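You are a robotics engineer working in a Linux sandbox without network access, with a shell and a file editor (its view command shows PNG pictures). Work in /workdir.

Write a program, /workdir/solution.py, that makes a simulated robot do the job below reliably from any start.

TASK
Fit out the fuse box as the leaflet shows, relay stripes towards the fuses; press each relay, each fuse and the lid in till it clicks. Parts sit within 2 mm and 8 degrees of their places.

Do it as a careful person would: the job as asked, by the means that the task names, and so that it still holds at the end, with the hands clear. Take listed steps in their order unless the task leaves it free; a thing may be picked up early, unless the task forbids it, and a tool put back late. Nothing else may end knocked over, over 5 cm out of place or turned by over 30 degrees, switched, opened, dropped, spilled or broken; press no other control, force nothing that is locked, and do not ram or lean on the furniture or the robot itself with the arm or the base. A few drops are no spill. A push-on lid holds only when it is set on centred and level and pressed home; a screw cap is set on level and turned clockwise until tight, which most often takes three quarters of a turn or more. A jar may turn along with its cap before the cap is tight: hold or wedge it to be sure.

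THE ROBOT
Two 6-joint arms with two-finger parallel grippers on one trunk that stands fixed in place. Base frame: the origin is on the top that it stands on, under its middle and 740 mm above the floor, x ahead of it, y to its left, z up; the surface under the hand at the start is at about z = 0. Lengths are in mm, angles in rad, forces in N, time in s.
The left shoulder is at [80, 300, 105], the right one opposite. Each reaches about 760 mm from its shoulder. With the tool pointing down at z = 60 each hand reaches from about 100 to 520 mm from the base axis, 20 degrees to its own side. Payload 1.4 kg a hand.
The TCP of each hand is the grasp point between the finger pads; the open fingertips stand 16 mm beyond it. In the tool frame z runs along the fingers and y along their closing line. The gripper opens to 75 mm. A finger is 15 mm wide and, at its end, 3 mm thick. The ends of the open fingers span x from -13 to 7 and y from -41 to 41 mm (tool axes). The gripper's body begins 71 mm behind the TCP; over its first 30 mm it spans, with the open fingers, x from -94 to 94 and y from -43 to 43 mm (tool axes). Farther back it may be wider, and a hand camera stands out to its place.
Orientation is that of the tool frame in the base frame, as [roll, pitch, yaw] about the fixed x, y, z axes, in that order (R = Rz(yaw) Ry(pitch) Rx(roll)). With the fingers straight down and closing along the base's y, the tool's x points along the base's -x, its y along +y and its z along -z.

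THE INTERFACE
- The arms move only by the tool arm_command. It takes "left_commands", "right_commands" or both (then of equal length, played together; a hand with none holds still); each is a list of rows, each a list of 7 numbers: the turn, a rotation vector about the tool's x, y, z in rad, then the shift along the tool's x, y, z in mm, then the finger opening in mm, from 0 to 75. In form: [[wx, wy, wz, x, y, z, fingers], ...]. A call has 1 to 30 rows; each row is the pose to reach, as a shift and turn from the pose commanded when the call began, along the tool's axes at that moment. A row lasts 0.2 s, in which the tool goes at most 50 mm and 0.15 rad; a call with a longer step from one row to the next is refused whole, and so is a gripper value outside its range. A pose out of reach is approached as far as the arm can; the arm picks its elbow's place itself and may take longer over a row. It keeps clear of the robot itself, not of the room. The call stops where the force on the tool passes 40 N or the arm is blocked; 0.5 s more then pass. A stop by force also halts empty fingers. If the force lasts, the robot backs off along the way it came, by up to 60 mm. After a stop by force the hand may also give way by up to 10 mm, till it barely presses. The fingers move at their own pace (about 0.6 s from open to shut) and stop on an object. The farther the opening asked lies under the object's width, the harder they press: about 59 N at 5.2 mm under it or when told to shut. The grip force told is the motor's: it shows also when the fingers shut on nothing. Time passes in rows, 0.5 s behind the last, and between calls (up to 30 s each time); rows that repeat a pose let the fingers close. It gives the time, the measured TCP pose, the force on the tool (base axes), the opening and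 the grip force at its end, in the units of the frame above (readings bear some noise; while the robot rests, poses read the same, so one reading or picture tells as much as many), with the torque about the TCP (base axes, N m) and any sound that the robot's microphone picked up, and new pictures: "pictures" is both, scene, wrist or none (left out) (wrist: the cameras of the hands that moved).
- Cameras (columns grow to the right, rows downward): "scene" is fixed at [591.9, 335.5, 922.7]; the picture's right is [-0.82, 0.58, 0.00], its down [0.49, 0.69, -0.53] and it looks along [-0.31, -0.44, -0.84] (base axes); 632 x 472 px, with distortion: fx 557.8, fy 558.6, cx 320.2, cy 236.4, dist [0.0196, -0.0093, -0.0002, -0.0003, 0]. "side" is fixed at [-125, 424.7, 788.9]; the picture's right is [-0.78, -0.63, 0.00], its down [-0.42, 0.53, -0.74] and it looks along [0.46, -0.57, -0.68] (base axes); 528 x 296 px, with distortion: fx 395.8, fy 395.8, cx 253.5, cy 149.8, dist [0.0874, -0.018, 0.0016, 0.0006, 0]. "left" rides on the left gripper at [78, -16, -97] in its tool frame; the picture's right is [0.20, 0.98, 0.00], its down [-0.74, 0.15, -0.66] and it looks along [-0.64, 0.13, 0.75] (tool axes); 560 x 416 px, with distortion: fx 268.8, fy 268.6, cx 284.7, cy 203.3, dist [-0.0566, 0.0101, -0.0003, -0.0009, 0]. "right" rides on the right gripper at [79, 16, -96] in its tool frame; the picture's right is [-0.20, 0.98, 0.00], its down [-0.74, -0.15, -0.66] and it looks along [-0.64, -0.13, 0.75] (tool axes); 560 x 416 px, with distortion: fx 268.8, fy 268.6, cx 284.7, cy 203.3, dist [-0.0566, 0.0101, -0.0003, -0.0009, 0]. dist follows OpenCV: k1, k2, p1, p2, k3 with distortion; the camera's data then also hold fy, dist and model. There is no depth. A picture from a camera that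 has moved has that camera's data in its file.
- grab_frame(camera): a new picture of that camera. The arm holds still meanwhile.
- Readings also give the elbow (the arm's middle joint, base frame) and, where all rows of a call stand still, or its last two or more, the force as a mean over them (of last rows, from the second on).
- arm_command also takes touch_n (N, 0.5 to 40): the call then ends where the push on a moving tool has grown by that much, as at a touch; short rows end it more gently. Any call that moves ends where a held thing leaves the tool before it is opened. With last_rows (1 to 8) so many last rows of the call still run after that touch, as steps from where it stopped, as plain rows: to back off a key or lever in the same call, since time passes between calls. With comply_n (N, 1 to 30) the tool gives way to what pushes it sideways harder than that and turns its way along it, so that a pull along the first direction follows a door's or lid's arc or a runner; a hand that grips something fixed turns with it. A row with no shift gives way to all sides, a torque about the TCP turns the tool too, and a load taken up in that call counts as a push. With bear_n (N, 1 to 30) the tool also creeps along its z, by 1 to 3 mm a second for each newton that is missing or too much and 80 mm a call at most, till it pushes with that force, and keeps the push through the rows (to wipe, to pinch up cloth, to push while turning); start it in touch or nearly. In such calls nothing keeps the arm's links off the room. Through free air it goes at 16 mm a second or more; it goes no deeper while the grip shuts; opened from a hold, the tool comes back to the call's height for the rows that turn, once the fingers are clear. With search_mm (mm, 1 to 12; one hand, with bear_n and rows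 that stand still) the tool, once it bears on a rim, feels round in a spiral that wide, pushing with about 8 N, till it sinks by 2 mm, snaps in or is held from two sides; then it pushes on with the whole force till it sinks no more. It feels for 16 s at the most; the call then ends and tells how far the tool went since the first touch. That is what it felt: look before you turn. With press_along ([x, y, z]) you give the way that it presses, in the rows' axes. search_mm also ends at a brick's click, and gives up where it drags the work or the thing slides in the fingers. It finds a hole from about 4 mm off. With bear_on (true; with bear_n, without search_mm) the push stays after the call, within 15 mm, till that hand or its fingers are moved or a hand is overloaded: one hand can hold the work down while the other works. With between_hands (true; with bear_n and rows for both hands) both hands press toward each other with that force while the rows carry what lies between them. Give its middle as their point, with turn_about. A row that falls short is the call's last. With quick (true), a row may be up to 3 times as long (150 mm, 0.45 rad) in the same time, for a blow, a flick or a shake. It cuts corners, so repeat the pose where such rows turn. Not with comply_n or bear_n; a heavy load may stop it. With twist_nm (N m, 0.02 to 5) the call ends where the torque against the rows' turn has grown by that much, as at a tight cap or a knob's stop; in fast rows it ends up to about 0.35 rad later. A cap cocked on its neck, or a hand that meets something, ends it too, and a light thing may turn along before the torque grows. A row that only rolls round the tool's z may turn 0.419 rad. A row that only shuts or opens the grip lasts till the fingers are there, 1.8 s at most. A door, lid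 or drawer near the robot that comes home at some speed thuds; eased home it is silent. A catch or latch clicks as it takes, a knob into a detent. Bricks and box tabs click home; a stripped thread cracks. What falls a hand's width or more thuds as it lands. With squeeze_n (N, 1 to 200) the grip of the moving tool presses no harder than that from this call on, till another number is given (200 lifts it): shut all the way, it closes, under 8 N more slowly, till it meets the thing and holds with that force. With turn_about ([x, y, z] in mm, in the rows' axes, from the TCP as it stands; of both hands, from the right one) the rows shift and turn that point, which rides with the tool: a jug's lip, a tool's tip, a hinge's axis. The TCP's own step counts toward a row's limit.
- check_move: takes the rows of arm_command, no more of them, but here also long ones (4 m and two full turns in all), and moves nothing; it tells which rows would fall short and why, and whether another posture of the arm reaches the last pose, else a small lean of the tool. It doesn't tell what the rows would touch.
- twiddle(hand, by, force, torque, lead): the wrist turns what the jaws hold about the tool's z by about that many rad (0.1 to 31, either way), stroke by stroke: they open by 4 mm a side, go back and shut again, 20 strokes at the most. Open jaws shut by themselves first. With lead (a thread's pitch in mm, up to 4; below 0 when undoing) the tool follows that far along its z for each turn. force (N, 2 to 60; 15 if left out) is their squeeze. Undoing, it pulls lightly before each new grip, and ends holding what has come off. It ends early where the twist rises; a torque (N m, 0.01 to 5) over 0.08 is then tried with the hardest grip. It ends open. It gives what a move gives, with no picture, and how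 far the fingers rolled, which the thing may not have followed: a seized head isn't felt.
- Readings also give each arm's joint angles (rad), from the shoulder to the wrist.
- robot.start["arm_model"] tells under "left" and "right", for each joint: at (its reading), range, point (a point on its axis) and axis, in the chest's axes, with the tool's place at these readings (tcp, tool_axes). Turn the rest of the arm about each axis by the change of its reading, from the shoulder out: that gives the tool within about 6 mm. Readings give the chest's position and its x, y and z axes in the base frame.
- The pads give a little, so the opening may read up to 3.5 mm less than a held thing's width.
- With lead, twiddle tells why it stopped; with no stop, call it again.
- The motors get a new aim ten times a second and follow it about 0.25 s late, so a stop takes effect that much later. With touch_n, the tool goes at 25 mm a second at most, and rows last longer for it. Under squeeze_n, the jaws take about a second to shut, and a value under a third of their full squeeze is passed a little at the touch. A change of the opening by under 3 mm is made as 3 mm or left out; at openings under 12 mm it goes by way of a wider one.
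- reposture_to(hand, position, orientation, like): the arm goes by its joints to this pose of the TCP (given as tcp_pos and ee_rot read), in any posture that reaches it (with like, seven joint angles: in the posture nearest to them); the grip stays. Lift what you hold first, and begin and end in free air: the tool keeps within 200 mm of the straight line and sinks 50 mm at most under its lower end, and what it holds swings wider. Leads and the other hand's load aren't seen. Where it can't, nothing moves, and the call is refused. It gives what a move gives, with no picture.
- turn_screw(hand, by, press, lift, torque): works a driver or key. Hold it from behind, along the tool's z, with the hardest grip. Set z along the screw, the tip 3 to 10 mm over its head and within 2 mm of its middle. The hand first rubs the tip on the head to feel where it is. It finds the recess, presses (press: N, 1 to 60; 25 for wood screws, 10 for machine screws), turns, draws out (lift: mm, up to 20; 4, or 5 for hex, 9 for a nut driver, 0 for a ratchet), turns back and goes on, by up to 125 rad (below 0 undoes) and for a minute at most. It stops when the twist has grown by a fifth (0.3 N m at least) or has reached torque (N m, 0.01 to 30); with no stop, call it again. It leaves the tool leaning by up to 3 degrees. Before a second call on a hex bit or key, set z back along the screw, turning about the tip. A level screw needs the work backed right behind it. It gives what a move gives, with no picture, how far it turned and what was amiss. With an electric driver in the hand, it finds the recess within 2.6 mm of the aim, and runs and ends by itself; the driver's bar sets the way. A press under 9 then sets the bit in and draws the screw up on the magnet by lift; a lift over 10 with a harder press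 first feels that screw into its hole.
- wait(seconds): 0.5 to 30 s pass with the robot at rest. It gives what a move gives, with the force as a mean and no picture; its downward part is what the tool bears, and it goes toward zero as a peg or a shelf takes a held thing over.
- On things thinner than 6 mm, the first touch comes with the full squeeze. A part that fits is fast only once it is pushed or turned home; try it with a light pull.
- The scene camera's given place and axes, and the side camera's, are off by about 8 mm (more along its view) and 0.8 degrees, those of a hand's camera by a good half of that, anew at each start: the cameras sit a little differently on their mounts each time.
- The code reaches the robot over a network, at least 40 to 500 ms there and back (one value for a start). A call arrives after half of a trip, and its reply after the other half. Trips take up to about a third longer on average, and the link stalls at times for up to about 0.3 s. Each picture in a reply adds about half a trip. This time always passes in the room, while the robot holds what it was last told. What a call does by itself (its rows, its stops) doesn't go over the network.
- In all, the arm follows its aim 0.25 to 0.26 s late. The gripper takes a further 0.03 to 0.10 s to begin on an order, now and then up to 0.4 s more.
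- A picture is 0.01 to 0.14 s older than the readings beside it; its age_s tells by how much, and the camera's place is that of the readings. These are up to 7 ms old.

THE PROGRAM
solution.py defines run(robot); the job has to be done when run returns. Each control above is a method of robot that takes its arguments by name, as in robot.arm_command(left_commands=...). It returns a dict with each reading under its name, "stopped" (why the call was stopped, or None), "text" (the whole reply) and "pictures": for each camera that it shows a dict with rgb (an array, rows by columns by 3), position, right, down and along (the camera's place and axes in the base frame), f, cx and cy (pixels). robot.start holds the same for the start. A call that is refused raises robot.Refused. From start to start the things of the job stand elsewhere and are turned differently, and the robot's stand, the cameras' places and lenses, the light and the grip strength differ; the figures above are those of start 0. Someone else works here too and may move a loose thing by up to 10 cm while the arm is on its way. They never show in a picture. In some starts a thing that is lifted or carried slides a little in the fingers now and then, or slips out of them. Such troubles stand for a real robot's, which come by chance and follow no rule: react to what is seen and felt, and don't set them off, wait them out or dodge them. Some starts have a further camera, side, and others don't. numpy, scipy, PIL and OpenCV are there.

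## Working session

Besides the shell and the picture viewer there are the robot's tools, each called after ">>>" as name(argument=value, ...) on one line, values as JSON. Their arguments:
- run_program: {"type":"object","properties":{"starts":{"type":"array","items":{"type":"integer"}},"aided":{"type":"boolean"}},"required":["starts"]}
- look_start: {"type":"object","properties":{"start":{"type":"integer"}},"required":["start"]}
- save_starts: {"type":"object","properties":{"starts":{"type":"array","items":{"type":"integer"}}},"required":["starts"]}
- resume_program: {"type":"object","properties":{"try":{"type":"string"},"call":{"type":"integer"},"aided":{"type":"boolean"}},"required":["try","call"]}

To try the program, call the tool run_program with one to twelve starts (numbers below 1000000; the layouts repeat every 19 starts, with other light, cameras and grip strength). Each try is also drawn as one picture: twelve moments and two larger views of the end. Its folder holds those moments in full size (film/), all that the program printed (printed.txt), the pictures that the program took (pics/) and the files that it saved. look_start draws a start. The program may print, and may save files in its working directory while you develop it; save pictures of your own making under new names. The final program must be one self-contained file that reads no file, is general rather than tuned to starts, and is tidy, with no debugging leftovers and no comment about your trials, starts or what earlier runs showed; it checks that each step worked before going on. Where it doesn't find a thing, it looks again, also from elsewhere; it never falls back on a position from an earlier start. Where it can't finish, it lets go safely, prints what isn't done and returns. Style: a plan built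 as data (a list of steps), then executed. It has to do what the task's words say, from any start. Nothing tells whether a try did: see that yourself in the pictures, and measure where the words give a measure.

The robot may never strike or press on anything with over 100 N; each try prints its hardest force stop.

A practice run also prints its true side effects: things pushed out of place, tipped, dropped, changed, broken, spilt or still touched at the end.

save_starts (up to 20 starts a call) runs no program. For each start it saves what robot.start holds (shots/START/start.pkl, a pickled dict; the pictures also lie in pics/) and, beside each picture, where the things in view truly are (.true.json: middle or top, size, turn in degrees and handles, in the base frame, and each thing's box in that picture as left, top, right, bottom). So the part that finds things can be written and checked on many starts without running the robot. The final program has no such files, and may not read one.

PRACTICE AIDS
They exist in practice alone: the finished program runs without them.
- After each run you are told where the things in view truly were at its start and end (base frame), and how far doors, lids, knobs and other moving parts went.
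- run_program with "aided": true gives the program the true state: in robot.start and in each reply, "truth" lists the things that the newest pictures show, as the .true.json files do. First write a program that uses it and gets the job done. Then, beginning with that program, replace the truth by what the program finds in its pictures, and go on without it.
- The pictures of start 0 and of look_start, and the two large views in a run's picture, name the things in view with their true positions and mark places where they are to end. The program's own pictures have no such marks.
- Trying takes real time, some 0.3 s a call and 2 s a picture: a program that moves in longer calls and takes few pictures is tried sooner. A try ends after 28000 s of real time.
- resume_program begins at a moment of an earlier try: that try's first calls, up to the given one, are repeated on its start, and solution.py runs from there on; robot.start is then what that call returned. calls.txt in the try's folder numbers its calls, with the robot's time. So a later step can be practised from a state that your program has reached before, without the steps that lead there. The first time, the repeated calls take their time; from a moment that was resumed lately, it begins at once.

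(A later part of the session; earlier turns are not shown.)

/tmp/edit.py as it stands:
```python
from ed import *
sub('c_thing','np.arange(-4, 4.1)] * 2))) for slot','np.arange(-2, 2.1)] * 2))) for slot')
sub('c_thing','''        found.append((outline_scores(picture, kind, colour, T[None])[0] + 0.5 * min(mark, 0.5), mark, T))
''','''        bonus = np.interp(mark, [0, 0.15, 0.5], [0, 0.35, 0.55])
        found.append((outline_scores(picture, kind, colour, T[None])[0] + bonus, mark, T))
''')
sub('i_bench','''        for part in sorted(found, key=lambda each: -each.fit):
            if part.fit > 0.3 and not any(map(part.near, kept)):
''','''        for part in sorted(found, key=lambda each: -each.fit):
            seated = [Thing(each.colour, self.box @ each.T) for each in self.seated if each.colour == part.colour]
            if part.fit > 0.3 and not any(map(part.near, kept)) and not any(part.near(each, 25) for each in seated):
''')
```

```bash
cd /workdir; ls; ls src dev; wc -l src/*.py; cat solution.py; cat dev/e.sh; cat dev/build.sh
```

```text
dev
dump.py
mont.py
pics
runs
shots
solution.py
src
start0
states
t.py
t2.py
t2b.py
t3.py
t4.py
v
dev:
__pycache__
boxv.py
build.sh
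cam.py
collect.py
crop.py
dat.py
drv.py
e.sh
ed.py
exp.py
fake.py
fing.py
fit_fingers.py
ins.sh
kin.py
lay.py
lg.sh
lib.py
lib_039.py
lib_fallback1.py
lib_old.py
marks.py
ov.py
pecks.py
plot.py
replay.py
selfc.py
sh.py
sheet.py
sol_wrap.py
solution_dev.py
t_aim.py
t_bed.py
t_body.py
t_cmp.py
t_cover.py
t_fr.py
t_fr2.py
t_grips.py
t_gw.py
t_held.py
t_held2.py
t_inv.py
t_k.py
t_leaf.py
t_lid.py
t_lidh.py
t_loc.py
t_meet.py
t_mot.py
t_onbox.py
t_onbox2.py
t_or.py
t_or10.py
t_or2.py
t_or3.py
t_or4.py
t_or5.py
t_or6.py
t_or7.py
t_or8.py
t_or9.py
t_parts.py
t_reach.py
t_same.py
t_self.py
t_show.py
t_stand.py
t_stripe.py
t_sum.py
t_sunk.py
t_tone.py
t_tone2.py
t_tone3.py
t_tones.py
tape.py
truth.py
wrap.py

src:
a_geo.py
b_facts.py
c_sight.py
c_thing.py
d_arm.py
e_room.py
f_rig.py
g_scene.py
h_plan.py
i_bench.py
j_job.py
   145 src/a_geo.py
    31 src/b_facts.py
   283 src/c_sight.py
   271 src/c_thing.py
   143 src/d_arm.py
   162 src/e_room.py
   215 src/f_rig.py
   224 src/g_scene.py
   204 src/h_plan.py
   294 src/i_bench.py
   445 src/j_job.py
  2417 total
import sys
sys.path.insert(0,'/workdir/dev')
import wrap
def run(robot): wrap.main(robot,tries=5)
#!/bin/bash
# runs an edit script from stdin, then builds
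cd /workdir/dev; (echo "from ed import *"; cat) > /tmp/edit.py; PYTHONPATH=. python3 /tmp/edit.py && ./build.sh
#!/bin/bash
cd /workdir; cat src/[a-z]_*.py > dev/lib.py; python3 -m pyflakes dev/lib.py 2>/dev/null; python3 -c "import sys; sys.path.insert(0,'dev'); import lib"
```

```bash
cd /workdir; cat src/f_rig.py
```

```text
# ------------------------------------------------------------------ moving

def paced(way, side, stride):
    """Rows along a way of joint angles: eased at both ends, `stride` mm at the most."""
    frames = forward(side, way)
    moves = np.linalg.norm(np.diff(frames[:, :3, 3], axis=0), axis=1) / stride
    turns = Rotation.from_matrix(np.swapaxes(frames[:-1, :3, :3], 1, 2) @ frames[1:, :3, :3]).magnitude() / 0.135
    covered = np.r_[0, np.cumsum(np.maximum(moves, turns) + 1e-9)]
    count = math.ceil(covered[-1] + (1 if covered[-1] > 1.5 else 0))
    speeds = np.ones(count)
    speeds[[0, -1]] = 0.5
    marks = np.cumsum(speeds) / speeds.sum() * covered[-1]
    return np.stack([np.interp(marks, covered, joint) for joint in way.T], -1)


class Rig:
    """Both arms, their way to the robot and the blocks that they keep clear of."""

    def __init__(self, robot):
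        self.robot = robot
        self.left, self.right = self.arms = [Arm("left"), Arm("right")]
        self.routes = 0
        self.clicked = False  # whether the last that was heard of a push fit was that it took
        self.note(robot.start)

    def note(self, reply):
        for sound in re.findall("snap|pop", str(reply.get("heard"))):
            self.clicked = sound == "snap"
        for arm in self.arms:
            arm.read(reply)

    def other(self, arm):
        return self.right if arm is self.left else self.left

    def blocks(self, without=()):
        raise NotImplementedError

    def room_at(self, arm, without=(), alone=False, fingers=True, shy=15):
        """A function that tells, for joint angles, how many mm the arm and its load stay clear.

        The robot keeps a distance from its own body, which is allowed for with `shy` mm.
        """
        blocks = self.blocks(without)
        others, other_radii = arm_balls(self.other(arm), self.other(arm).q)
        coarse = (other_radii > 5) | (np.arange(len(others)) % 5 == 0)
        others, other_radii = others[coarse], np.maximum(other_radii[coarse], 7)

        def room(q):
            points, radii = arm_balls(arm, q, fingers)
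            least = np.minimum(body_room(points, radii) - shy, barred_room(arm, q))
            points, radii = points[..., 3:, :], radii[3:]
            least = np.min([least, distance(points, radii, blocks), (points[..., 2] - radii).min(-1)], 0)
            return least if alone else np.minimum(least, apart(points, radii, others, other_radii) - 5)

        return room

    def send(self, arm, path, trembling=0, then=()):
        """Plays rows of joint angles; gives the reason why they were stopped, if they were.

        A tremor that dies away is laid on the last so many rows; the rows `then` follow these.
        """
        swings = np.r_[np.zeros(len(path) - trembling), np.linspace(1, 0, trembling), np.zeros(len(then))]
        path = np.vstack([path, *then])
        shaken = path + np.outer(swings * (-1) ** np.arange(len(path)), TREMOR)
        for k in range(0, len(path), 30):
            piece = shaken[k:k + 30]
            try:
                reply = self.robot.arm_command(**{arm.name + "_commands": arm.rows(piece)})
            except self.robot.Refused as refusal:
                arm.aim = None
                raise Trouble(f"a move was refused: {refusal}") from refusal
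            stop = reply["stopped"] or next((why for key, why in reply.items() if "out of reach" in key), None)
            known = not stop and arm.aim is not None
            if known:
                arm.passed(path[k:k + 30])
            arm.aim = forward(arm.side, piece[-1]) if known else None
            self.note(reply)
            if stop:
                return stop
        return None

    def permitted(self, arm, path):
        """Whether the robot would take these joint angles; it is asked where they come near its body."""
        if body_room(*arm_balls(arm, path)).min() > 60:
            return True
        path = path[np.linspace(0, len(path) - 1, min(len(path), 30)).round().astype(int)]
        try:
            reply = self.robot.check_move(**{arm.name + "_commands": arm.rows(path)})
        except self.robot.Refused:
            return True
        short = re.search(r"\(row (\d+):", reply["text"])
        if short:
            arm.barred.append(path[int(short[1]) - 1])
        return not short

    def anchor(self, arm):
        """Commands the pose that the arm is in, so that the command is known again; in free air only."""
        aim = forward(arm.side, np.clip(arm.q, JOINT_LOW + 0.02, JOINT_HIGH - 0.02))
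        try:
            self.note(self.robot.reposture_to(
                hand=arm.name, position=aim[:3, 3].tolist(), like=np.insert(arm.q, 2, 0).tolist(),
                orientation=Rotation.from_matrix(aim[:3, :3]).as_euler("xyz").tolist()))
            arm.aim = aim
        except self.robot.Refused:
            arm.aim = None

    def aimed(self, arm):
        """The joint angles from which the next move starts."""
        return arm.q if arm.aim is None else inverse(arm.side, arm.aim)

    def way_to(self, arm, goal, margin=14, then=None):
        """Rows of a free way to a frame, from which the arm can go straight on to the frame `then`."""
        if arm.slack(goal) < 0:
            raise Trouble("out of reach")
        if arm.aim is None:
            self.anchor(arm)
        last = arm.joints(blend(goal, goal if then is None else then, 4))
        for _ in range(5):
            if barred_room(arm, last).min() < 0:
                break
            self.routes += 1
            corners = route(self.aimed(arm), arm.joints(goal), self.room_at(arm), margin, self.routes)
            legs = [paced(np.linspace(a, b, 60), arm.side, 42) for a, b in zip(corners, corners[1:])]
            path = np.vstack([row for leg in legs for row in (leg, leg[-1:])])
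            if self.permitted(arm, np.vstack([path, last])):
                return path
        raise Trouble("too near the robot's body")

    def travel(self, arm, goal, margin=14, then=None):
        stop = self.send(arm, self.way_to(arm, goal, margin, then))
        if stop:
            raise Trouble(f"stopped on the way: {stop}")

    def straight(self, arm, goal, stride):
        """Rows of the straight way to a frame."""
        start = self.aimed(arm)
        way = np.vstack([start, arm.joints(blend(arm.links(start)[-1], goal, 24))])
        if not np.isfinite(way).all():
            raise Trouble("out of reach")
        return paced(way, arm.side, stride)

    def line(self, arm, goal, stride=20):
        """Goes straight to a frame; gives the reason why it was stopped, if it was."""
        return self.send(arm, self.straight(arm, goal, stride))

    def ease(self, arm, goal, stride=20):
        """As line, but comes to rest closer to the frame than friction would let it."""
        way = self.straight(arm, goal, stride)
        return self.send(arm, np.vstack([way, np.tile(way[-1], (12, 1))]), 12)

    def grip(self, arm, opening):
        if opening != arm.jaws:
            arm.jaws = opening
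            self.send(arm, np.array([self.aimed(arm)]))

    def rise(self, arm, height):
        """Goes up, at first straight, also where the command lies deeper than the tool."""
        bottom = arm.tool[2, 3]
        for _ in range(4):
            lack = bottom + height - arm.tool[2, 3]
            start = arm.links(self.aimed(arm))[-1]
            steps = [step for step in np.arange(lack + 3, 5, -6) if arm.slack(shift(z=step) @ start) > 0.03]
            goal = shift(z=steps[0]) @ start if steps else arm.over(start, lack + 3)
            if lack < 6 or arm.slack(goal) < 0:
                break
            if self.line(arm, goal, 14) and arm.load is not None and arm.tool[2, 3] < bottom + 20:
                raise Trouble(f"the {arm.load} can't be lifted")
        if arm.aim is None:
            self.anchor(arm)

    def picture(self, arm):
        picture = Picture(self.robot.grab_frame(camera=arm.name)["pictures"][arm.name], arm.tool @ arm.mount)
        corners = arm_corners(arm, True) + arm_corners(self.other(arm), False)
        solids = [solid(place(inv(picture.pose), points)) for points in corners]
        picture.solids = [planes for planes in solids if planes[:, 3].max() > 20]  # nearer ones are too coarse
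        picture.arm, picture.q = arm, arm.q
        if all(each.load is None for each in self.arms):  # else it shows little of the table
            arm.casts.append(picture.wood[:2] - WOOD)
        picture.cast = np.median(arm.casts, 0)
        return picture

    def viewpoints(self, arm, target, distances, margin=25):
        """Free tool frames from which the camera has the target in clear view, and how steeply each looks."""
        yaw, tilt, roll, far = grid(rad(np.arange(0, 360, 15)), rad(np.arange(-45, 46, 15)),
                                    rad(np.arange(-30, 31, 15)), distances)
        frames = turn(2, yaw) @ turn(0, roll) @ DOWN @ turn(1, tilt)
        sights = frames[:, :3, :3] @ arm.mount[:3, :3] @ [0, -0.26, 0.966]
        eyes = target - sights * far[:, None]
        frames[:, :3, 3] = eyes - frames[:, :3, :3] @ arm.mount[:3, 3]
        good = (sights[:, 2] < -0.55) & (arm.slack(frames) > 0.1)
        frames, sights, eyes = frames[good], sights[good], eyes[good]
        q = arm.joints(frames)
        good = self.room_at(arm)(q) > margin
        others = arm_balls(self.other(arm), self.other(arm).q)
        middles, radii = arm_balls(arm, q)
        for k in np.flatnonzero(good):
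            good[k] = not (hidden(eyes[k], target[None], middles[k, :16], radii[:16] + 25)[0]
                           or hidden(eyes[k], target[None], others[0], others[1] + 25)[0])
        ways = target + (eyes[:, None] - target) * np.linspace(0.25, 0.9, 8)[:, None]
        good &= distance(ways, 0, self.blocks(("unknown",))) > 12
        return frames[good], -sights[good, 2]

    def face(self, arm, target, distances, margin=25, unlike=()):
        """Takes the camera to a steep view of the target that isn't far to go, nor like the given postures."""
        frames, steep = self.viewpoints(arm, np.array(target, float), distances, margin)
        if not len(frames):
            raise Trouble("no place to look from")
        q = arm.joints(frames)
        scores = 3 * steep - 0.3 * np.linalg.norm((q - arm.q) * [1, 1, 1, 0.6, 0.6, 0.3], axis=1)
        scores += np.random.default_rng(self.routes).normal(0, 0.08, len(scores))
        if len(unlike):
            scores += 3 * np.linalg.norm((q[:, None] - unlike) * [1.5, 1.5, 1.5, 1, 1.3, 0.5], axis=-1).min(1)
        self.travel(arm, frames[scores.argmax()], margin - 5)
```

```bash
cd /workdir; cat src/i_bench.py
```

```text
# ------------------------------------------------------- knowing the table

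PARK = np.array([-0.5, -0.25, 1.25, 1.35, 1.57, 0])
LOOKS = {"right": [(310, -110), (330, -430), (490, -150), (120, -90)],
         "left": [(330, 110), (120, 110), (280, 350), (510, 300), (510, 90)]}
BLIND_SPOT = block(ROOM, [-200, 410, 0], [110, 900, 200])  # beside the left arm
UNSEEN = [block(ROOM, [170, -800, 0], [800, 800, 72]), block(ROOM, [0, -200, 0], [800, 200, 52])]


def within(T, x, y, low, high):
    """Which places lie in a rectangle that is given in the frame T."""
    local = place(inv(T), np.stack([x, y, 0 * x], -1))[..., :2]
    return ((local > low) & (local < high)).all(-1)


class Bench(Rig):
    """The robot and what it knows of the things on its table."""

    def __init__(self, robot):
        super().__init__(robot)
        self.boxes, self.views = [], []  # the places that the box has had, and all views of its print
        self.holder = self.leaflet = self.lid = None
        self.parts = []  # the loose ones
        self.lost = []  # those that weren't seen again, and may yet be there
        self.seated = []  # with their frames on the box
        self.surveyed = False
        self.upset = False  # whether there has been trouble in this step, so that a part may have fallen
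        self.fallen = False  # whether one has, and hasn't been looked for yet

    @property
    def box(self):
        return self.boxes[-1]

    @property
    def edge(self):
        """How far to the left the table is this job's; other things stand beyond."""
        return 520 if self.holder is None else max(self.holder[1, 3] + 340, 450)

    def blocks(self, without=()):
        blocks = [ROBOT[0], BLIND_SPOT, block(ROOM, [-200, self.edge, 0], [900, 1200, 160]),
                  block(ROOM, [300, self.edge + 80, 0], [900, 1200, 300])]
        if not self.surveyed and "unknown" not in without:
            blocks += UNSEEN
        if self.leaflet is not None:
            blocks.append(block(self.leaflet @ turn(1, rad(20)), [-3, -216, -70], [200, 216, 286]))
        elif "unknown" not in without:
            blocks.append(block(shift(465) @ turn(1, rad(20)), [0, -900, -50], [300, 900, 900]))
        return blocks + self.stands() + self.loose(without)

    def stands(self):
        """The blocks of the holder, and of the box with what is in it."""
        blocks = [] if self.holder is None else [block(self.holder, [-HOLDER[0], -HOLDER[1], 0], HOLDER)]
        if self.boxes:
            blocks += [block(self.box, [-x, -y, -BOX_HEIGHT], [x, y, z]) for x, y, z in ((135, 60, 0), (150, 68, -43))]
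            blocks += [block(self.box, [-150, -15, -BOX_HEIGHT], [0, 15, -8])]
            for part in self.seated:
                blocks += [(self.box @ T, half) for T, half in part.blocks()[:1 + (part.kind == "lid")]]
        return blocks

    def loose(self, without):
        """The blocks of the loose things."""
        things = [thing for thing in self.parts + [self.lid] if thing is not None and thing not in without]
        return [each for thing in things for each in thing.blocks()]

    def floor(self, x, y, lid=False):
        """The height at which a loose part, or the lid, would rest; NaN where none is to be looked for."""
        heights = np.zeros_like(x)
        if self.holder is not None:
            heights[within(self.holder, x, y, -np.array(HOLDER[:2]), HOLDER[:2])] = HOLDER[2]
        heights[within(self.box, x, y, [-158, -68], [150, 68])] = np.nan
        heights[within(self.box, x, y, [-130, -55], [130, 55])] = BOX_HEIGHT if self.upset else np.nan
        for part in self.seated:
            half = SHAPES[part.kind].half[:2] + 7
            heights[within(self.box @ part.T, x, y, -half, half)] = np.nan
        if self.leaflet is not None:
            heights[within(self.leaflet, x, y, [-8, -218], [400, 218])] = np.nan
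        if self.lid is not None and not lid:
            heights[within(self.lid.T, x, y, [-66, -141], [66, 141])] = np.nan
        heights[(x < 104) & (abs(y) > 192) | (np.hypot(x, y) < 66) | (y > self.edge - 50)] = np.nan
        heights[(np.hypot(x - 60, abs(y) - 300) > 660) | (y < -570) & (not lid)] = np.nan
        return heights

    def slots(self, kind):
        """The frames of the parts of a kind that the holder could hold."""
        places = [] if self.holder is None else SLOTS[kind]
        return [self.holder @ planar(x, y, math.pi / 2, HOLDER[2]) for x, y, _, _ in places]

    def park(self, arm):
        if abs(arm.q - PARK).max() > 0.08:
            self.travel(arm, arm.links(PARK)[-1], 25)

    def usable(self, picture, box):
        """Which points of the print neither the robot nor a part hides."""
        bodies = [(box @ T, half) for part in self.seated for T, half in part.blocks()[:1]]
        bodies += [(arm.tool @ T, half) for arm in self.arms if arm.load is not None
                   for T, half in arm.load.blocks()[:1 + (arm.load.kind != "lid")]]
        return copy.copy(picture).screen(bodies, 0.6).sees(PRINT_POINTS, box)

    def view_box(self, arm, picture, play):
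        """Learns from a picture where the box is and how the arm errs; tells whether it showed the print."""
        count = 0
        if self.boxes:
            box, count, sharpness = seek_print(picture, self.box, self.usable(picture, self.box), play)
        if not count or count < max(0.6 * self.usable(picture, box).sum(), 60):
            box, count, sharpness = find_box(picture, functools.partial(self.usable, picture))
        if not count:
            return False
        if not self.boxes or np.linalg.norm(place(box - self.box, PRINT_POINTS), axis=1).max() > play:
            self.boxes.append(planar(*box[:2, 3], yaw_of(box), BOX_HEIGHT))
        self.views.append(dict(arm=arm.name, q=arm.q, lag=arm.lag, seen=inv(picture.pose) @ box,
                               place=len(self.boxes) - 1, weight=view_weight(arm.tool, box, sharpness)))
        self.boxes = calibrate(self.arms, self.boxes, self.views)
        return True

    def find_box(self, arm):
        """Looks for the box where it was, then all over the table; gives the picture that shows it."""
        places = [self.box[:2, 3]] * 2 if self.boxes else []
        postures = []
        for x, y in places + LOOKS["right"] + LOOKS["left"][:2] + [(230, -230), (400, -20)]:
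            try:
                self.face(arm, (x, y, 30), (260, 300), 35, postures[:1] if len(places) and len(postures) == 1 else ())
            except Trouble:
                continue
            postures.append(arm.q)
            picture = self.picture(arm)
            if self.view_box(arm, picture, 8 if self.surveyed else 64):
                return picture
        raise Trouble("the box is not to be seen")

    def calibrate(self, arm):
        """Views the print of the box from postures that differ as much as they can; gives the pictures."""
        if not self.boxes:
            self.find_box(arm)
        pictures, good = [], 0
        while good < 7:
            if len(pictures) == 12:
                raise Trouble("too few views of the box")
            self.face(arm, self.box[:3, 3], (200, 260), 45 if good < 2 else 35, [picture.q for picture in pictures])
            pictures.append(self.picture(arm))
            good += self.view_box(arm, pictures[-1], 64 if good < 3 else 24)
        return pictures

    def look_around(self, arm, pictures):
        """Adds to the pictures what the arm can see of the table; the left one keeps to its side."""
        chart, fresh = Chart(*TABLE, 10), pictures
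        x, y = chart.x, chart.y
        reach = (np.hypot(x - 80, y - 200) < 550) & (y < 440) | (np.hypot(x - 220, y + 290) < 250)
        bare = (x > 25) & (np.hypot(x, y) > 75) & ((x > 115) | (abs(y) < 190))
        blind = np.float32(reach & bare & ((y > 0) | (arm is self.right)))
        blind *= np.random.default_rng(self.routes).uniform(0.7, 1, x.shape)
        self.park(self.other(arm))
        for _ in range(14):
            for _, _, worth in chart.views(fresh, 10):
                blind *= ramp(cv2.erode(worth, np.ones((3, 3))), 0.25, 0.06)
            wants, fresh = blur(blind, 4) * (blind > 0.3), []
            if wants.max() < 0.03:
                break
            target = np.array([x.flat[wants.argmax()], y.flat[wants.argmax()], 0])
            try:
                self.face(arm, target, (250, 300, 350), 25)
                fresh.append(self.picture(arm))
            except Trouble:
                blind[chart.around(target, 45)] = 0
            blind[chart.around(target, 25)] = 0
            pictures += fresh

    def survey(self):
        """Calibrates both arms on the box and finds all things."""
        self.boxes, self.views, pictures = [], [], []
        for arm in self.arms:
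            self.fit_camera(arm)
        for arm in (self.right, self.left):
            self.park(self.other(arm))
            pictures += self.calibrate(arm)
        for arm in self.arms:
            self.look_around(arm, pictures)
        for picture in pictures:
            picture.pose = picture.arm.links(picture.q)[-1] @ picture.arm.mount
        misses = [gap(arm.links(view["q"])[-1] @ arm.mount @ view["seen"], self.boxes[view["place"]])[0]
                  for arm in self.arms for view in self.views if view["arm"] == arm.name]
        if np.sort(misses)[-2] > 4:
            raise Trouble("the views of the box disagree")
        self.take_stock(pictures)

    def fit_camera(self, arm):
        """Finds how the camera sits on the hand."""
        self.grip(arm, OPEN)
        fits = [fit_mount([self.picture(arm)], MOUNTS[arm.name], OPEN)]
        for x, y in LOOKS[arm.name]:
            if fits[-1][1] > 0.55:
                break
            self.park(self.other(arm))
            self.face(arm, (x, y, 0), (300, 340), 35)
            fits.append(fit_mount([self.picture(arm)], MOUNTS[arm.name], OPEN))
        arm.mount = max(fits, key=lambda fit: fit[1])[0]

    def look_again(self):
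        """Finds all things anew, from other places than before."""
        self.surveyed, pictures = False, []
        for arm in self.arms:
            self.look_around(arm, pictures)
        self.surveyed = True
        self.take_stock(pictures + [self.find_box(self.right)])
        self.fallen = False

    def take_stock(self, pictures):
        """Finds the things in pictures of the whole table."""
        self.leaflet, self.holder, self.lid, self.parts = find_leaflet(pictures), find_holder(pictures), None, []
        if not any(part.kind == "lid" for part in self.seated):
            self.lid = find_lid(pictures, self.floor)
        wanted = self.wanted()
        for part in self.loose_parts(pictures, Chart(*TABLE, 2)):
            if wanted[part.colour] > 0 or part.fit > 0.55:
                wanted[part.colour] -= 1
                self.parts.append(part)
        self.surveyed = True

    def wanted(self):
        """How many parts of each colour aren't in the box yet."""
        return collections.Counter(FUSES + RELAYS) - collections.Counter(part.colour for part in self.seated)

    def loose_parts(self, pictures, chart):
        """The parts that the pictures show on a chart, the surest first."""
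        found, kept = find_parts(pictures, chart, self.floor, self.slots, list(self.wanted()), self.upset), []
        for part in sorted(found, key=lambda each: -each.fit):
            seated = [Thing(each.colour, self.box @ each.T) for each in self.seated if each.colour == part.colour]
            if part.fit > 0.3 and not any(map(part.near, kept)) and not any(part.near(each, 25) for each in seated):
                kept.append(part)
        return kept

    def inspect(self, part):
        """Looks closely at a part and its neighbours; gives the part as it is found, or None."""
        postures = []
        for arm in (self.left, self.left, self.right):
            try:
                self.park(self.other(arm))
                self.face(arm, part.middle, (170, 200, 240), 20, postures if arm is self.left else ())
            except Trouble:
                continue
            postures.append(arm.q)
            found = self.loose_parts([self.picture(arm).screen(self.stands(), -1.5)], Chart(part.middle, 140, 2))
            found = [new for new in found if new.fit > 0.45 or len(postures) > 1 and new.agrees(part)]
            self.parts = found + [old for old in self.parts if not any(map(old.near, found))]
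            alike = [new for new in found if new.colour == part.colour]
            same = [new for new in alike if new.near(part)]
            if same:
                return same[0]
            if alike and len(postures) > 1:
                break
        self.parts = [old for old in self.parts if old is not part]
        self.lost.append(part)
        return None

    def inspect_lid(self):
        """Looks closely at the lid where it was; failing that, all over the table."""
        arm, postures = self.right, []
        for look in range(4):
            if self.lid is None or look == 2:
                self.look_again()
            if self.lid is None:
                break
            try:
                self.face(arm, self.lid.middle, (200, 240), 20, postures[-1:])
            except Trouble:
                continue
            postures.append(arm.q)
            picture = self.picture(arm)
            guesses = [lid.T[:3, 3] for lid in (self.lid, find_lid([picture], self.floor)) if lid is not None]
            fits = [locate(picture, "lid", "black", near, ["sunk"]) for near in guesses]
            T, share = max(fits, key=lambda fit: fit[1])
            if share > 0.45:
                self.lid = Thing("black", T)
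                return
        raise Trouble("the lid is not to be seen")

    def pick_out(self, colour):
        """A loose part that has just been seen from close by: one that lies on the box, else one of this colour."""
        def ease(part):
            scores = [grip.score + 3 * grip.ready for grip in choose_grips(self, part, self.arms)]
            return max(scores, default=-9) + 10 * min(part.fit, 0.6)

        for search in range(3):
            if search or self.fallen:
                self.upset = self.upset or search > 1
                self.look_again()
            for _ in range(5):
                own = ([part for part in self.parts if part.middle[2] > BOX_HEIGHT]
                       or [part for part in self.parts if part.colour == colour])
                part = self.inspect(max(own, key=ease)) if own else None
                if part is not None:
                    return part
        raise Trouble(f"no {colour} {KINDS[colour]} is to be seen")
```

```bash
cd /workdir; cat src/j_job.py
```

```text
# ---------------------------------------------------------------- the work

PRESSES = (9, 15, 20, 24, 28, 32)  # N, one after the other till the thing clicks
HOVER = 48.0  # from where the hand works to where it comes and goes
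BESIDE = np.array([2.2, 2.2])  # where a thing is sure to miss its socket
PECKS = 10  # at a socket
TRIES = 6  # for each step


def between_pads(thing, T, width):
    """The frame T of a thing on the tool, as the closing pads square and centre it."""
    axis = abs(T[1, :3]).argmax()
    lean = np.cross(T[:3, axis] * np.sign(T[1, axis]), [0, 1, 0])
    middle = spot(T, SHAPES[thing.kind].middle)
    T = shift(*middle) @ frame([*lean, 0, 0, 0]) @ shift(*-middle) @ T
    return shift(y=-spot(T, [0, 0, (BODY[thing.kind][2] - width / 2) * (axis == 2)])[1]) @ T


class Search:
    """Where a socket lies from where it is seen, as odds that each miss changes."""

    def __init__(self, kind):
        self.places = np.stack(np.meshgrid(*[np.arange(-3.5, 3.51, 0.1)] * 2), -1)
        squares = (self.places ** 2).sum(-1)
        self.odds = np.exp(-squares / 0.5) + 0.04 * np.exp(-squares / 3.5)
        self.play = np.array(PLAYS[kind])
        self.strays = [np.zeros(2)] * 2  # of the hand, from its aims

    def catches(self, at):
        """For each place of the socket, how likely the thing goes in when it comes down at a point."""
        return ramp(abs(self.places - at) - self.play, 0.3, -0.3).prod(-1)

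    def missed(self, aim, at):
        self.odds *= 1 - 0.9 * self.catches(at)
        self.strays.append(at - aim)

    def best(self):
        """The aim that promises most."""
        chances = cv2.filter2D(self.odds, -1, blur(self.catches(0), 2), borderType=cv2.BORDER_CONSTANT)
        return self.places.reshape(-1, 2)[chances.argmax()] - np.clip(np.mean(self.strays[-5:], 0), -1.5, 1.5)


class Job(Bench):
    """The steps of the plan and the moves that they are made of."""

    lid_rest = None  # the frame from which the lid was taken

    def holds(self, arm):
        """Whether the fingers are shut on something."""
        return arm.jaws == 0 and arm.opening > 4

    def shut(self, arm, thing, T, width):
        """Shuts the fingers on a thing whose frame in the room is T."""
        self.grip(arm, 0)
        tall = BODY[thing.kind][2]
        if width == tall + PINS[thing.kind] and arm.opening < tall + 2:  # a finger has passed over the pins
            width = tall
        if not -3.5 < arm.opening - width < 2:
            missed = arm.opening
            self.grip(arm, min(width + 12, OPEN))
            raise Trouble(f"the fingers shut to {missed:.0f} mm on the {thing}")
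        arm.load = Thing(thing.colour, between_pads(thing, inv(arm.tool) @ T, width))

    def check_load(self, arm, picture=None):
        """Makes sure that the hand still holds its thing, and sees where it sits between the fingers."""
        if not self.holds(arm):
            raise Trouble(f"the {arm.load} has left the fingers")
        picture = picture or self.picture(arm)
        T, share = locate_held(picture, arm.load, arm.tool)
        if share > 0.35:
            arm.load.T = T
            if not arm.load.striped:
                arm.load.read_stripe(picture, arm.tool @ T)
        return share

    def follow(self, arm, thing):
        """Looks again at a thing that the hand hovers over, if enough of it can be seen from there."""
        picture = self.picture(arm).screen(self.stands() + self.loose((thing, self.lid)), -1.5)
        shape = SHAPES[thing.kind]
        shown, shares = picture.sees(shape.rim, thing.T), shape.outline(picture, thing.T)[2]
        if shares @ shown < 0.4 * shares.sum():
            return
        x, y, yaw = grid(*[np.arange(-7.5, 7.6, 1.25)] * 2, rad(np.arange(-6, 7, 3)))
        frames = planar(thing.middle[0] + x, thing.middle[1] + y, yaw) @ shift(*-thing.middle[:2]) @ thing.T
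        scores = outline_scores(picture, thing.kind, thing.colour, frames, shown) - 0.008 * np.hypot(x, y)
        T, share = fit_resting(picture, thing.kind, thing.colour, frames[scores.argmax()])
        if share < 0.15 and not self.upset:  # when this recurs, it is a glare that hides the thing
            raise Trouble(f"the {thing} is no longer where it was")
        if share > 0.42:
            thing.T = T

    def reach_for(self, thing, grip):
        """Brings the fingers down to a resting thing."""
        arm = grip.arm
        self.park(self.other(arm))
        self.grip(arm, grip.opening)
        self.travel(arm, arm.over(thing.T @ grip.frame, HOVER))
        self.follow(arm, thing)
        tips = lowest(thing.T @ grip.frame, finger_pair(grip.opening))
        top = thing.middle[2] + (abs(thing.T[2, :3]) * SHAPES[thing.kind].half).sum()
        over = shift(z=max(top + 6, 26) - tips)
        self.ease(arm, over @ thing.T @ grip.frame)
        if grip.score < 4:
            self.follow(arm, thing)
            self.ease(arm, over @ thing.T @ grip.frame)
        goal = thing.T @ grip.frame
        stop = self.ease(arm, shift(z=-0.5) @ goal, 7)
        if stop or arm.tool[2, 3] > goal[2, 3] + 4.5:
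            raise Trouble(f"the fingers met something above the {thing}")

    def nudge(self, part, grip):
        """Pushes a part out into the open with the shut fingers."""
        arm = grip.arm
        self.reach_for(part, grip)
        start = shift(z=-4) @ part.T @ grip.frame  # so that they brush the table
        if not (self.line(arm, start, 6) or self.line(arm, shift(*(NUDGE + STANDOFF) * grip.way) @ start, 6)):
            self.line(arm, shift(*NUDGE * grip.way) @ start, 6)
            part.T = shift(*NUDGE * grip.way) @ part.T
        self.rise(arm, 50)

    def sound(self, lid, grip):
        """Feels with the fingertips how high the lid lies, as it may have come off its board."""
        arm, goal = grip.arm, lid.T @ grip.frame
        self.grip(arm, grip.opening)
        self.travel(arm, arm.over(goal, HOVER))
        self.ease(arm, shift(z=-14) @ goal, 5)
        lid.T = shift(z=arm.tool[2, 3] - goal[2, 3] + 1.5) @ lid.T
        self.rise(arm, 50)

    def pick(self, thing, grip):
        """Takes a resting thing and lifts it."""
        arm = grip.arm
        self.reach_for(thing, grip)
        self.shut(arm, thing, thing.T, grip.width)
        self.parts = [part for part in self.parts if part is not thing]
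        self.lid = None if thing is self.lid else self.lid
        self.rise(arm, 55)
        self.check_load(arm)

    def lay_down(self, arm):
        """Lays the part that the hand holds on a free place of the table, or the lid where it was."""
        self.park(self.other(arm))
        thing = arm.load
        bed = self.lid_rest @ inv(thing.T) if thing.kind == "lid" else choose_bed(self, arm)
        self.travel(arm, arm.over(bed, HOVER), then=bed)
        self.line(arm, bed, 9)
        T = arm.tool @ thing.T
        self.grip(arm, min(arm.opening + 16, OPEN))
        arm.load = None
        if thing.kind == "lid":
            self.lid = Thing(thing.colour, self.lid_rest)
        else:
            ground = planar(*spot(T, SHAPES[thing.kind].middle)[:2], math.atan2(-T[1, 2], -T[0, 2]))
            self.parts.append(Thing(thing.colour, ground @ rests(thing.kind)["flat"]))
        self.rise(arm, 50)

    def fetch(self, colour):
        """Gets a part into the left hand, held so that the right hand can take it by its head."""
        for moves in range(7):
            part = self.pick_out(colour)
            grips = choose_grips(self, part, self.arms)
            least = min(2, grips[0].score - 2) if grips else 0
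            grip = self.first_possible(part, [grip for grip in grips if grip.ready and grip.score > least] + grips)
            if grip is None or grip.score < 1.5 and moves < 2:
                grip = self.first_possible(part, choose_nudges(self, part)) or grip
            if grip is None:
                part, grip = self.in_the_way(part)
            if grip.way is not None:
                self.nudge(part, grip)
                continue
            self.pick(part, grip)
            if grip.ready and part.colour == colour:
                return
            self.lay_down(grip.arm)
        raise Trouble(f"the {colour} {KINDS[colour]} doesn't come to lie handily")

    def first_possible(self, part, grips):
        """The first of the grips on a part to which the robot finds a way, or None."""
        failures = 0
        for grip in grips:
            arm, goal = grip.arm, part.T @ grip.frame
            if barred_room(arm, arm.joints(shift(z=[0, HOVER]) @ goal)).min() > 0 and failures < 15:
                try:
                    self.park(self.other(arm))
                    self.grip(arm, grip.opening)
                    self.way_to(arm, arm.over(goal, HOVER), then=goal)
                    return grip
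                except Trouble:
                    failures += 1
        return None

    def in_the_way(self, part):
        """A neighbour that keeps the fingers from a part, and a grip on it."""
        for other in sorted(self.parts, key=lambda each: np.linalg.norm(each.middle - part.middle))[1:3]:
            if other.near(part, 70):
                other = self.inspect(other)
                grip = self.first_possible(other, choose_grips(self, other, self.arms)) if other else None
                if grip is not None:
                    return other, grip
        raise Trouble(f"the fingers can't get at the {part}")

    def offer(self, socket):
        """Brings the hands together; gives the right one's grip and the part's frame as that hand sees it."""
        left, right = self.arms
        part = left.load
        for tries in range(5):
            closing = int(abs(part.T[1, 0]) > 0.7)
            grip = head_grip(right, part.kind, self.box @ socket, closing)
            self.grip(right, BODY[part.kind][closing] + 15)
            holds = [part.T] + [part.T @ turn(2, math.pi)] * (part.kind == "fuse")
            meetings = [(*choose_meeting(self, (inv(T), grip)), T) for T in holds]
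            meeting, ease, part.T = max(meetings, key=lambda each: min(each[1], 0.3) - each[0][2, 3] / 1500)
            if ease < 0.15 - 0.03 * tries:
                self.routes += 1
                continue
            self.travel(left, meeting @ inv(part.T))
            self.check_load(left)
            if gap(left.tool @ part.T, meeting)[1] > rad(45):
                continue
            self.travel(right, left.tool @ part.T @ grip @ shift(z=-55))
            self.line(right, left.tool @ part.T @ grip @ shift(z=-32))
            picture = self.picture(right)
            T, share = locate_offered(picture, part, left.tool @ part.T)
            if share < 0.4:
                T = left.tool @ part.T
            seen = find_stripe(picture, T) if part.kind == "relay" else T
            if seen is not None and gap(seen, T)[1] < rad(45):
                return grip, seen
            self.line(right, right.tool @ shift(z=-35))
            self.park(right)
            if seen is None:
                raise Trouble("the relay's stripe can't be made out")
            part.T, part.striped = part.T @ turn(2, yaw_of(inv(T) @ seen)), True
        raise Trouble("no place for the hands to meet")

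    def hand_over(self, socket):
        """Passes the part from the left hand to the right one."""
        left, right = self.arms
        part, width = left.load, left.opening
        grip, T = self.offer(socket)
        stop = self.ease(right, T @ grip, 8)
        miss = right.tool[:3, 3] - (T @ grip)[:3, 3]
        if not stop and 2.5 < np.linalg.norm(miss) < 8:
            stop = self.ease(right, shift(*-0.7 * miss) @ T @ grip, 8)
        if stop or gap(right.tool, T @ grip)[0] > 4 or not self.holds(left):
            raise Trouble("the right hand didn't get round the part")
        self.shut(right, part, T, BODY[part.kind][abs(grip[:3, 1]).argmax()])
        left.load, right.load.striped = None, True
        self.grip(left, width + 14)
        self.line(left, left.tool @ shift(z=-50))
        self.park(left)
        self.check_load(right)

    def sight(self, arm, socket):
        """The frame at which the held thing would touch its socket, as the hand's camera sees it now, or None."""
        picture = self.picture(arm)
        self.check_load(arm, picture)
        if arm.load.kind == "lid":  # it dims the print, and needs no fine aim
            return self.box @ socket @ shift(z=STROKE["lid"])
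        usable = self.usable(picture, self.box)
        box, count, _ = track_print(picture, self.box, usable, (5, 3, 1.5), np.r_[rad([0.4] * 3), [2] * 3])
        return box @ socket @ shift(z=STROKE[arm.load.kind]) if count > max(30, 0.45 * usable.sum()) else None

    def hover(self, arm, socket):
        """Brings the thing close over its socket; gives what sight does."""
        for _ in range(3):
            self.travel(arm, arm.over(self.box @ socket @ inv(arm.load.T), STROKE[arm.load.kind] + HOVER))
            mouth = self.sight(arm, socket)
            if mouth is not None:
                self.ease(arm, mouth @ shift(z=8 + DROOP[arm.load.kind]) @ inv(arm.load.T))
                mouth = self.sight(arm, socket)
            if mouth is not None:
                return mouth
            self.rise(arm, 45)
            self.find_box(arm)
        raise Trouble("the socket can't be made out")

    def peck(self, arm, mouth, at):
        """Sets the thing down lightly at a point of the socket's mouth, the first joint's play taken up to one side."""
        def rows(heights):
            return arm.joints(mouth @ shift(*at, np.add(heights, DROOP[arm.load.kind])) @ inv(arm.load.T))

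        aside = rows([2, 3.5, 3.5])
        aside[1:, 0] -= 6 * PLAY
        sinking = np.r_[3, 3, np.linspace(2.5, 0.2, 14)]
        if self.send(arm, aside) or self.send(arm, rows(sinking), 14, rows([-1, -2.5, -4, -5])):
            raise Trouble("the hand met something at the socket")

    def height(self, arm, mouth):
        return (inv(mouth) @ arm.tool @ arm.load.T)[2, 3]

    def feel(self, arm, socket):
        """As sight, while the thing stands on the box: that tells how far from the camera it is."""
        mouth = self.sight(arm, socket)
        if mouth is None:
            raise Trouble("the box is no longer where it was")
        ray = spot(arm.tool @ arm.load.T, SHAPES[arm.load.kind].middle) - (arm.tool @ arm.mount)[:3, 3]
        ray = mouth[:3, 2] if arm.load.kind == "lid" else ray
        return shift(*ray * self.height(arm, mouth) / (ray @ mouth[:3, 2])) @ mouth

    def first_touch(self, arm, socket, mouth):
        """Sets a part down beside its socket; gives what feel does."""
        for _ in range(3):
            self.peck(arm, mouth, BESIDE)
            stands, mouth = self.height(arm, mouth) > -2.5, self.feel(arm, socket)
            if stands:
                break
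        return mouth

    def insert(self, arm, socket):
        """Finds the socket with the thing that the hand holds, and presses the thing in till it clicks."""
        thing, self.clicked = arm.load, False
        for _ in range(2):
            search, mouth = Search(thing.kind), self.hover(arm, socket)
            if thing.kind != "lid":
                mouth = self.first_touch(arm, socket, mouth)
            for _ in range(PECKS):
                aim = search.best()
                self.peck(arm, mouth, aim)
                if self.press(arm, mouth):
                    break
                mouth = self.feel(arm, socket)
                search.missed(aim, (inv(mouth) @ arm.tool @ thing.T)[:2, 3])
            for _ in range(2):
                if not self.clicked and self.height(arm, mouth) < -5:  # it is jammed, and a fresh grip frees it
                    self.grip(arm, arm.opening + 8)
                    self.grip(arm, 0)
                    self.press(arm, mouth)
            if self.clicked:
                return
            self.rise(arm, 45)
        raise Trouble(f"the {thing} doesn't go in")

    def bear(self, arm, mouth, force):
        """Keeps the thing upright where it is, and bears down on it with a force."""
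        thing = arm.load
        T = mouth @ shift(*(inv(mouth) @ arm.tool @ thing.T)[:3, 3]) @ inv(thing.T)
        start, goal = self.aimed(arm), arm.pressing(T, spot(thing.T, [0, 0, -5]), force)
        way = np.linspace(start, np.clip(goal, JOINT_LOW, JOINT_HIGH), 4 + int(abs(goal - start).max() / 0.1))[1:]
        return self.send(arm, np.vstack([way, np.tile(way[-1], (4, 1))]), 7)

    def press(self, arm, mouth):
        """Presses ever harder till the thing clicks, if it sinks in at all, and lets up; tells whether it sank in."""
        for force in PRESSES:
            stop = self.bear(arm, mouth, force)
            sunk = self.clicked or self.height(arm, mouth) < -1.3 - 0.08 * force
            if stop or self.clicked or not sunk or not self.holds(arm):
                break
        self.bear(arm, mouth, 2)
        if self.clicked:
            self.bear(arm, mouth, 0)
        return sunk

    def let_go(self, arm, socket):
        """Leaves the hand's thing in its socket, and makes sure that it doesn't pop out again."""
        thing = Thing(arm.load.colour, socket)
        self.seated.append(thing)
        self.grip(arm, arm.opening + 10)
        arm.load = None
        self.rise(arm, 45)
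        if not self.clicked:
            self.seated.remove(thing)
            self.fallen = True
            raise Trouble(f"the {thing} has come loose again")

    def fit(self, colour, number):
        """Puts a relay or a fuse into the socket with this number."""
        socket = SOCKETS[KINDS[colour]][number - 1]
        if any(part.T is socket for part in self.seated):
            return
        self.fetch(colour)
        self.hand_over(socket)
        self.insert(self.right, socket)
        self.let_go(self.right, socket)

    def close(self):
        """Presses the lid onto the box."""
        arm = self.right
        if any(part.kind == "lid" for part in self.seated):
            return
        self.park(self.left)
        self.grip(arm, OPEN)
        self.find_box(arm)
        self.inspect_lid()
        grip, socket = lid_grip(self, self.lid)
        if self.upset:
            self.sound(self.lid, grip)
        self.lid_rest = self.lid.T
        self.pick(self.lid, grip)
        self.insert(arm, socket)
        self.let_go(arm, socket)

    def withdraw(self):
        """Takes the hands out of the way, empty."""
        self.recover()
        for arm in self.arms:
            self.park(arm)

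    def recover(self):
        """After trouble: gets the hands free and empty."""
        for arm in self.arms:
            if arm.load is not None and not self.holds(arm):
                arm.load, self.fallen = None, True
        for arm in (self.right, self.left):
            if self.room_at(arm)(arm.q) < 15:
                near = self.room_at(arm, alone=True)(arm.q) > 15
                if near:
                    self.line(arm, arm.tool @ shift(z=-45))
                else:
                    self.rise(arm, 45)
        for arm in self.arms:
            if arm.load is not None:
                self.lay_down(arm)


PLAN = ([("find the things", Job.survey, ())]
        + [(f"relay {k}, {colour}", Job.fit, (colour, k)) for k, colour in enumerate(RELAYS, 1)]
        + [(f"fuse {k}, {colour}", Job.fit, (colour, k)) for k, colour in enumerate(FUSES, 1)]
        + [("lid", Job.close, ()), ("hands clear", Job.withdraw, ())])


def attempt(job, name, step, arguments):
    """Does a step, trying again after trouble; tells whether it got done."""
    for tries in range(TRIES):
        job.upset = tries > 0
        try:
            if job.upset:
                job.recover()
            step(job, *arguments)
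            return True
        except (Trouble, ValueError, RuntimeError, cv2.error) as trouble:  # a fit to a poor picture may break down
            print(f"{name}: {trouble}")
    return False


def run(robot):
    job = Job(robot)
    for done, (name, step, arguments) in enumerate(PLAN):
        if not attempt(job, name, step, arguments):
            attempt(job, "letting go", Job.withdraw, ())
            print("Not done:", "; ".join(name for name, _, _ in PLAN[done:-1]))
            return
    print("All relays, all fuses and the lid have clicked home.")
```

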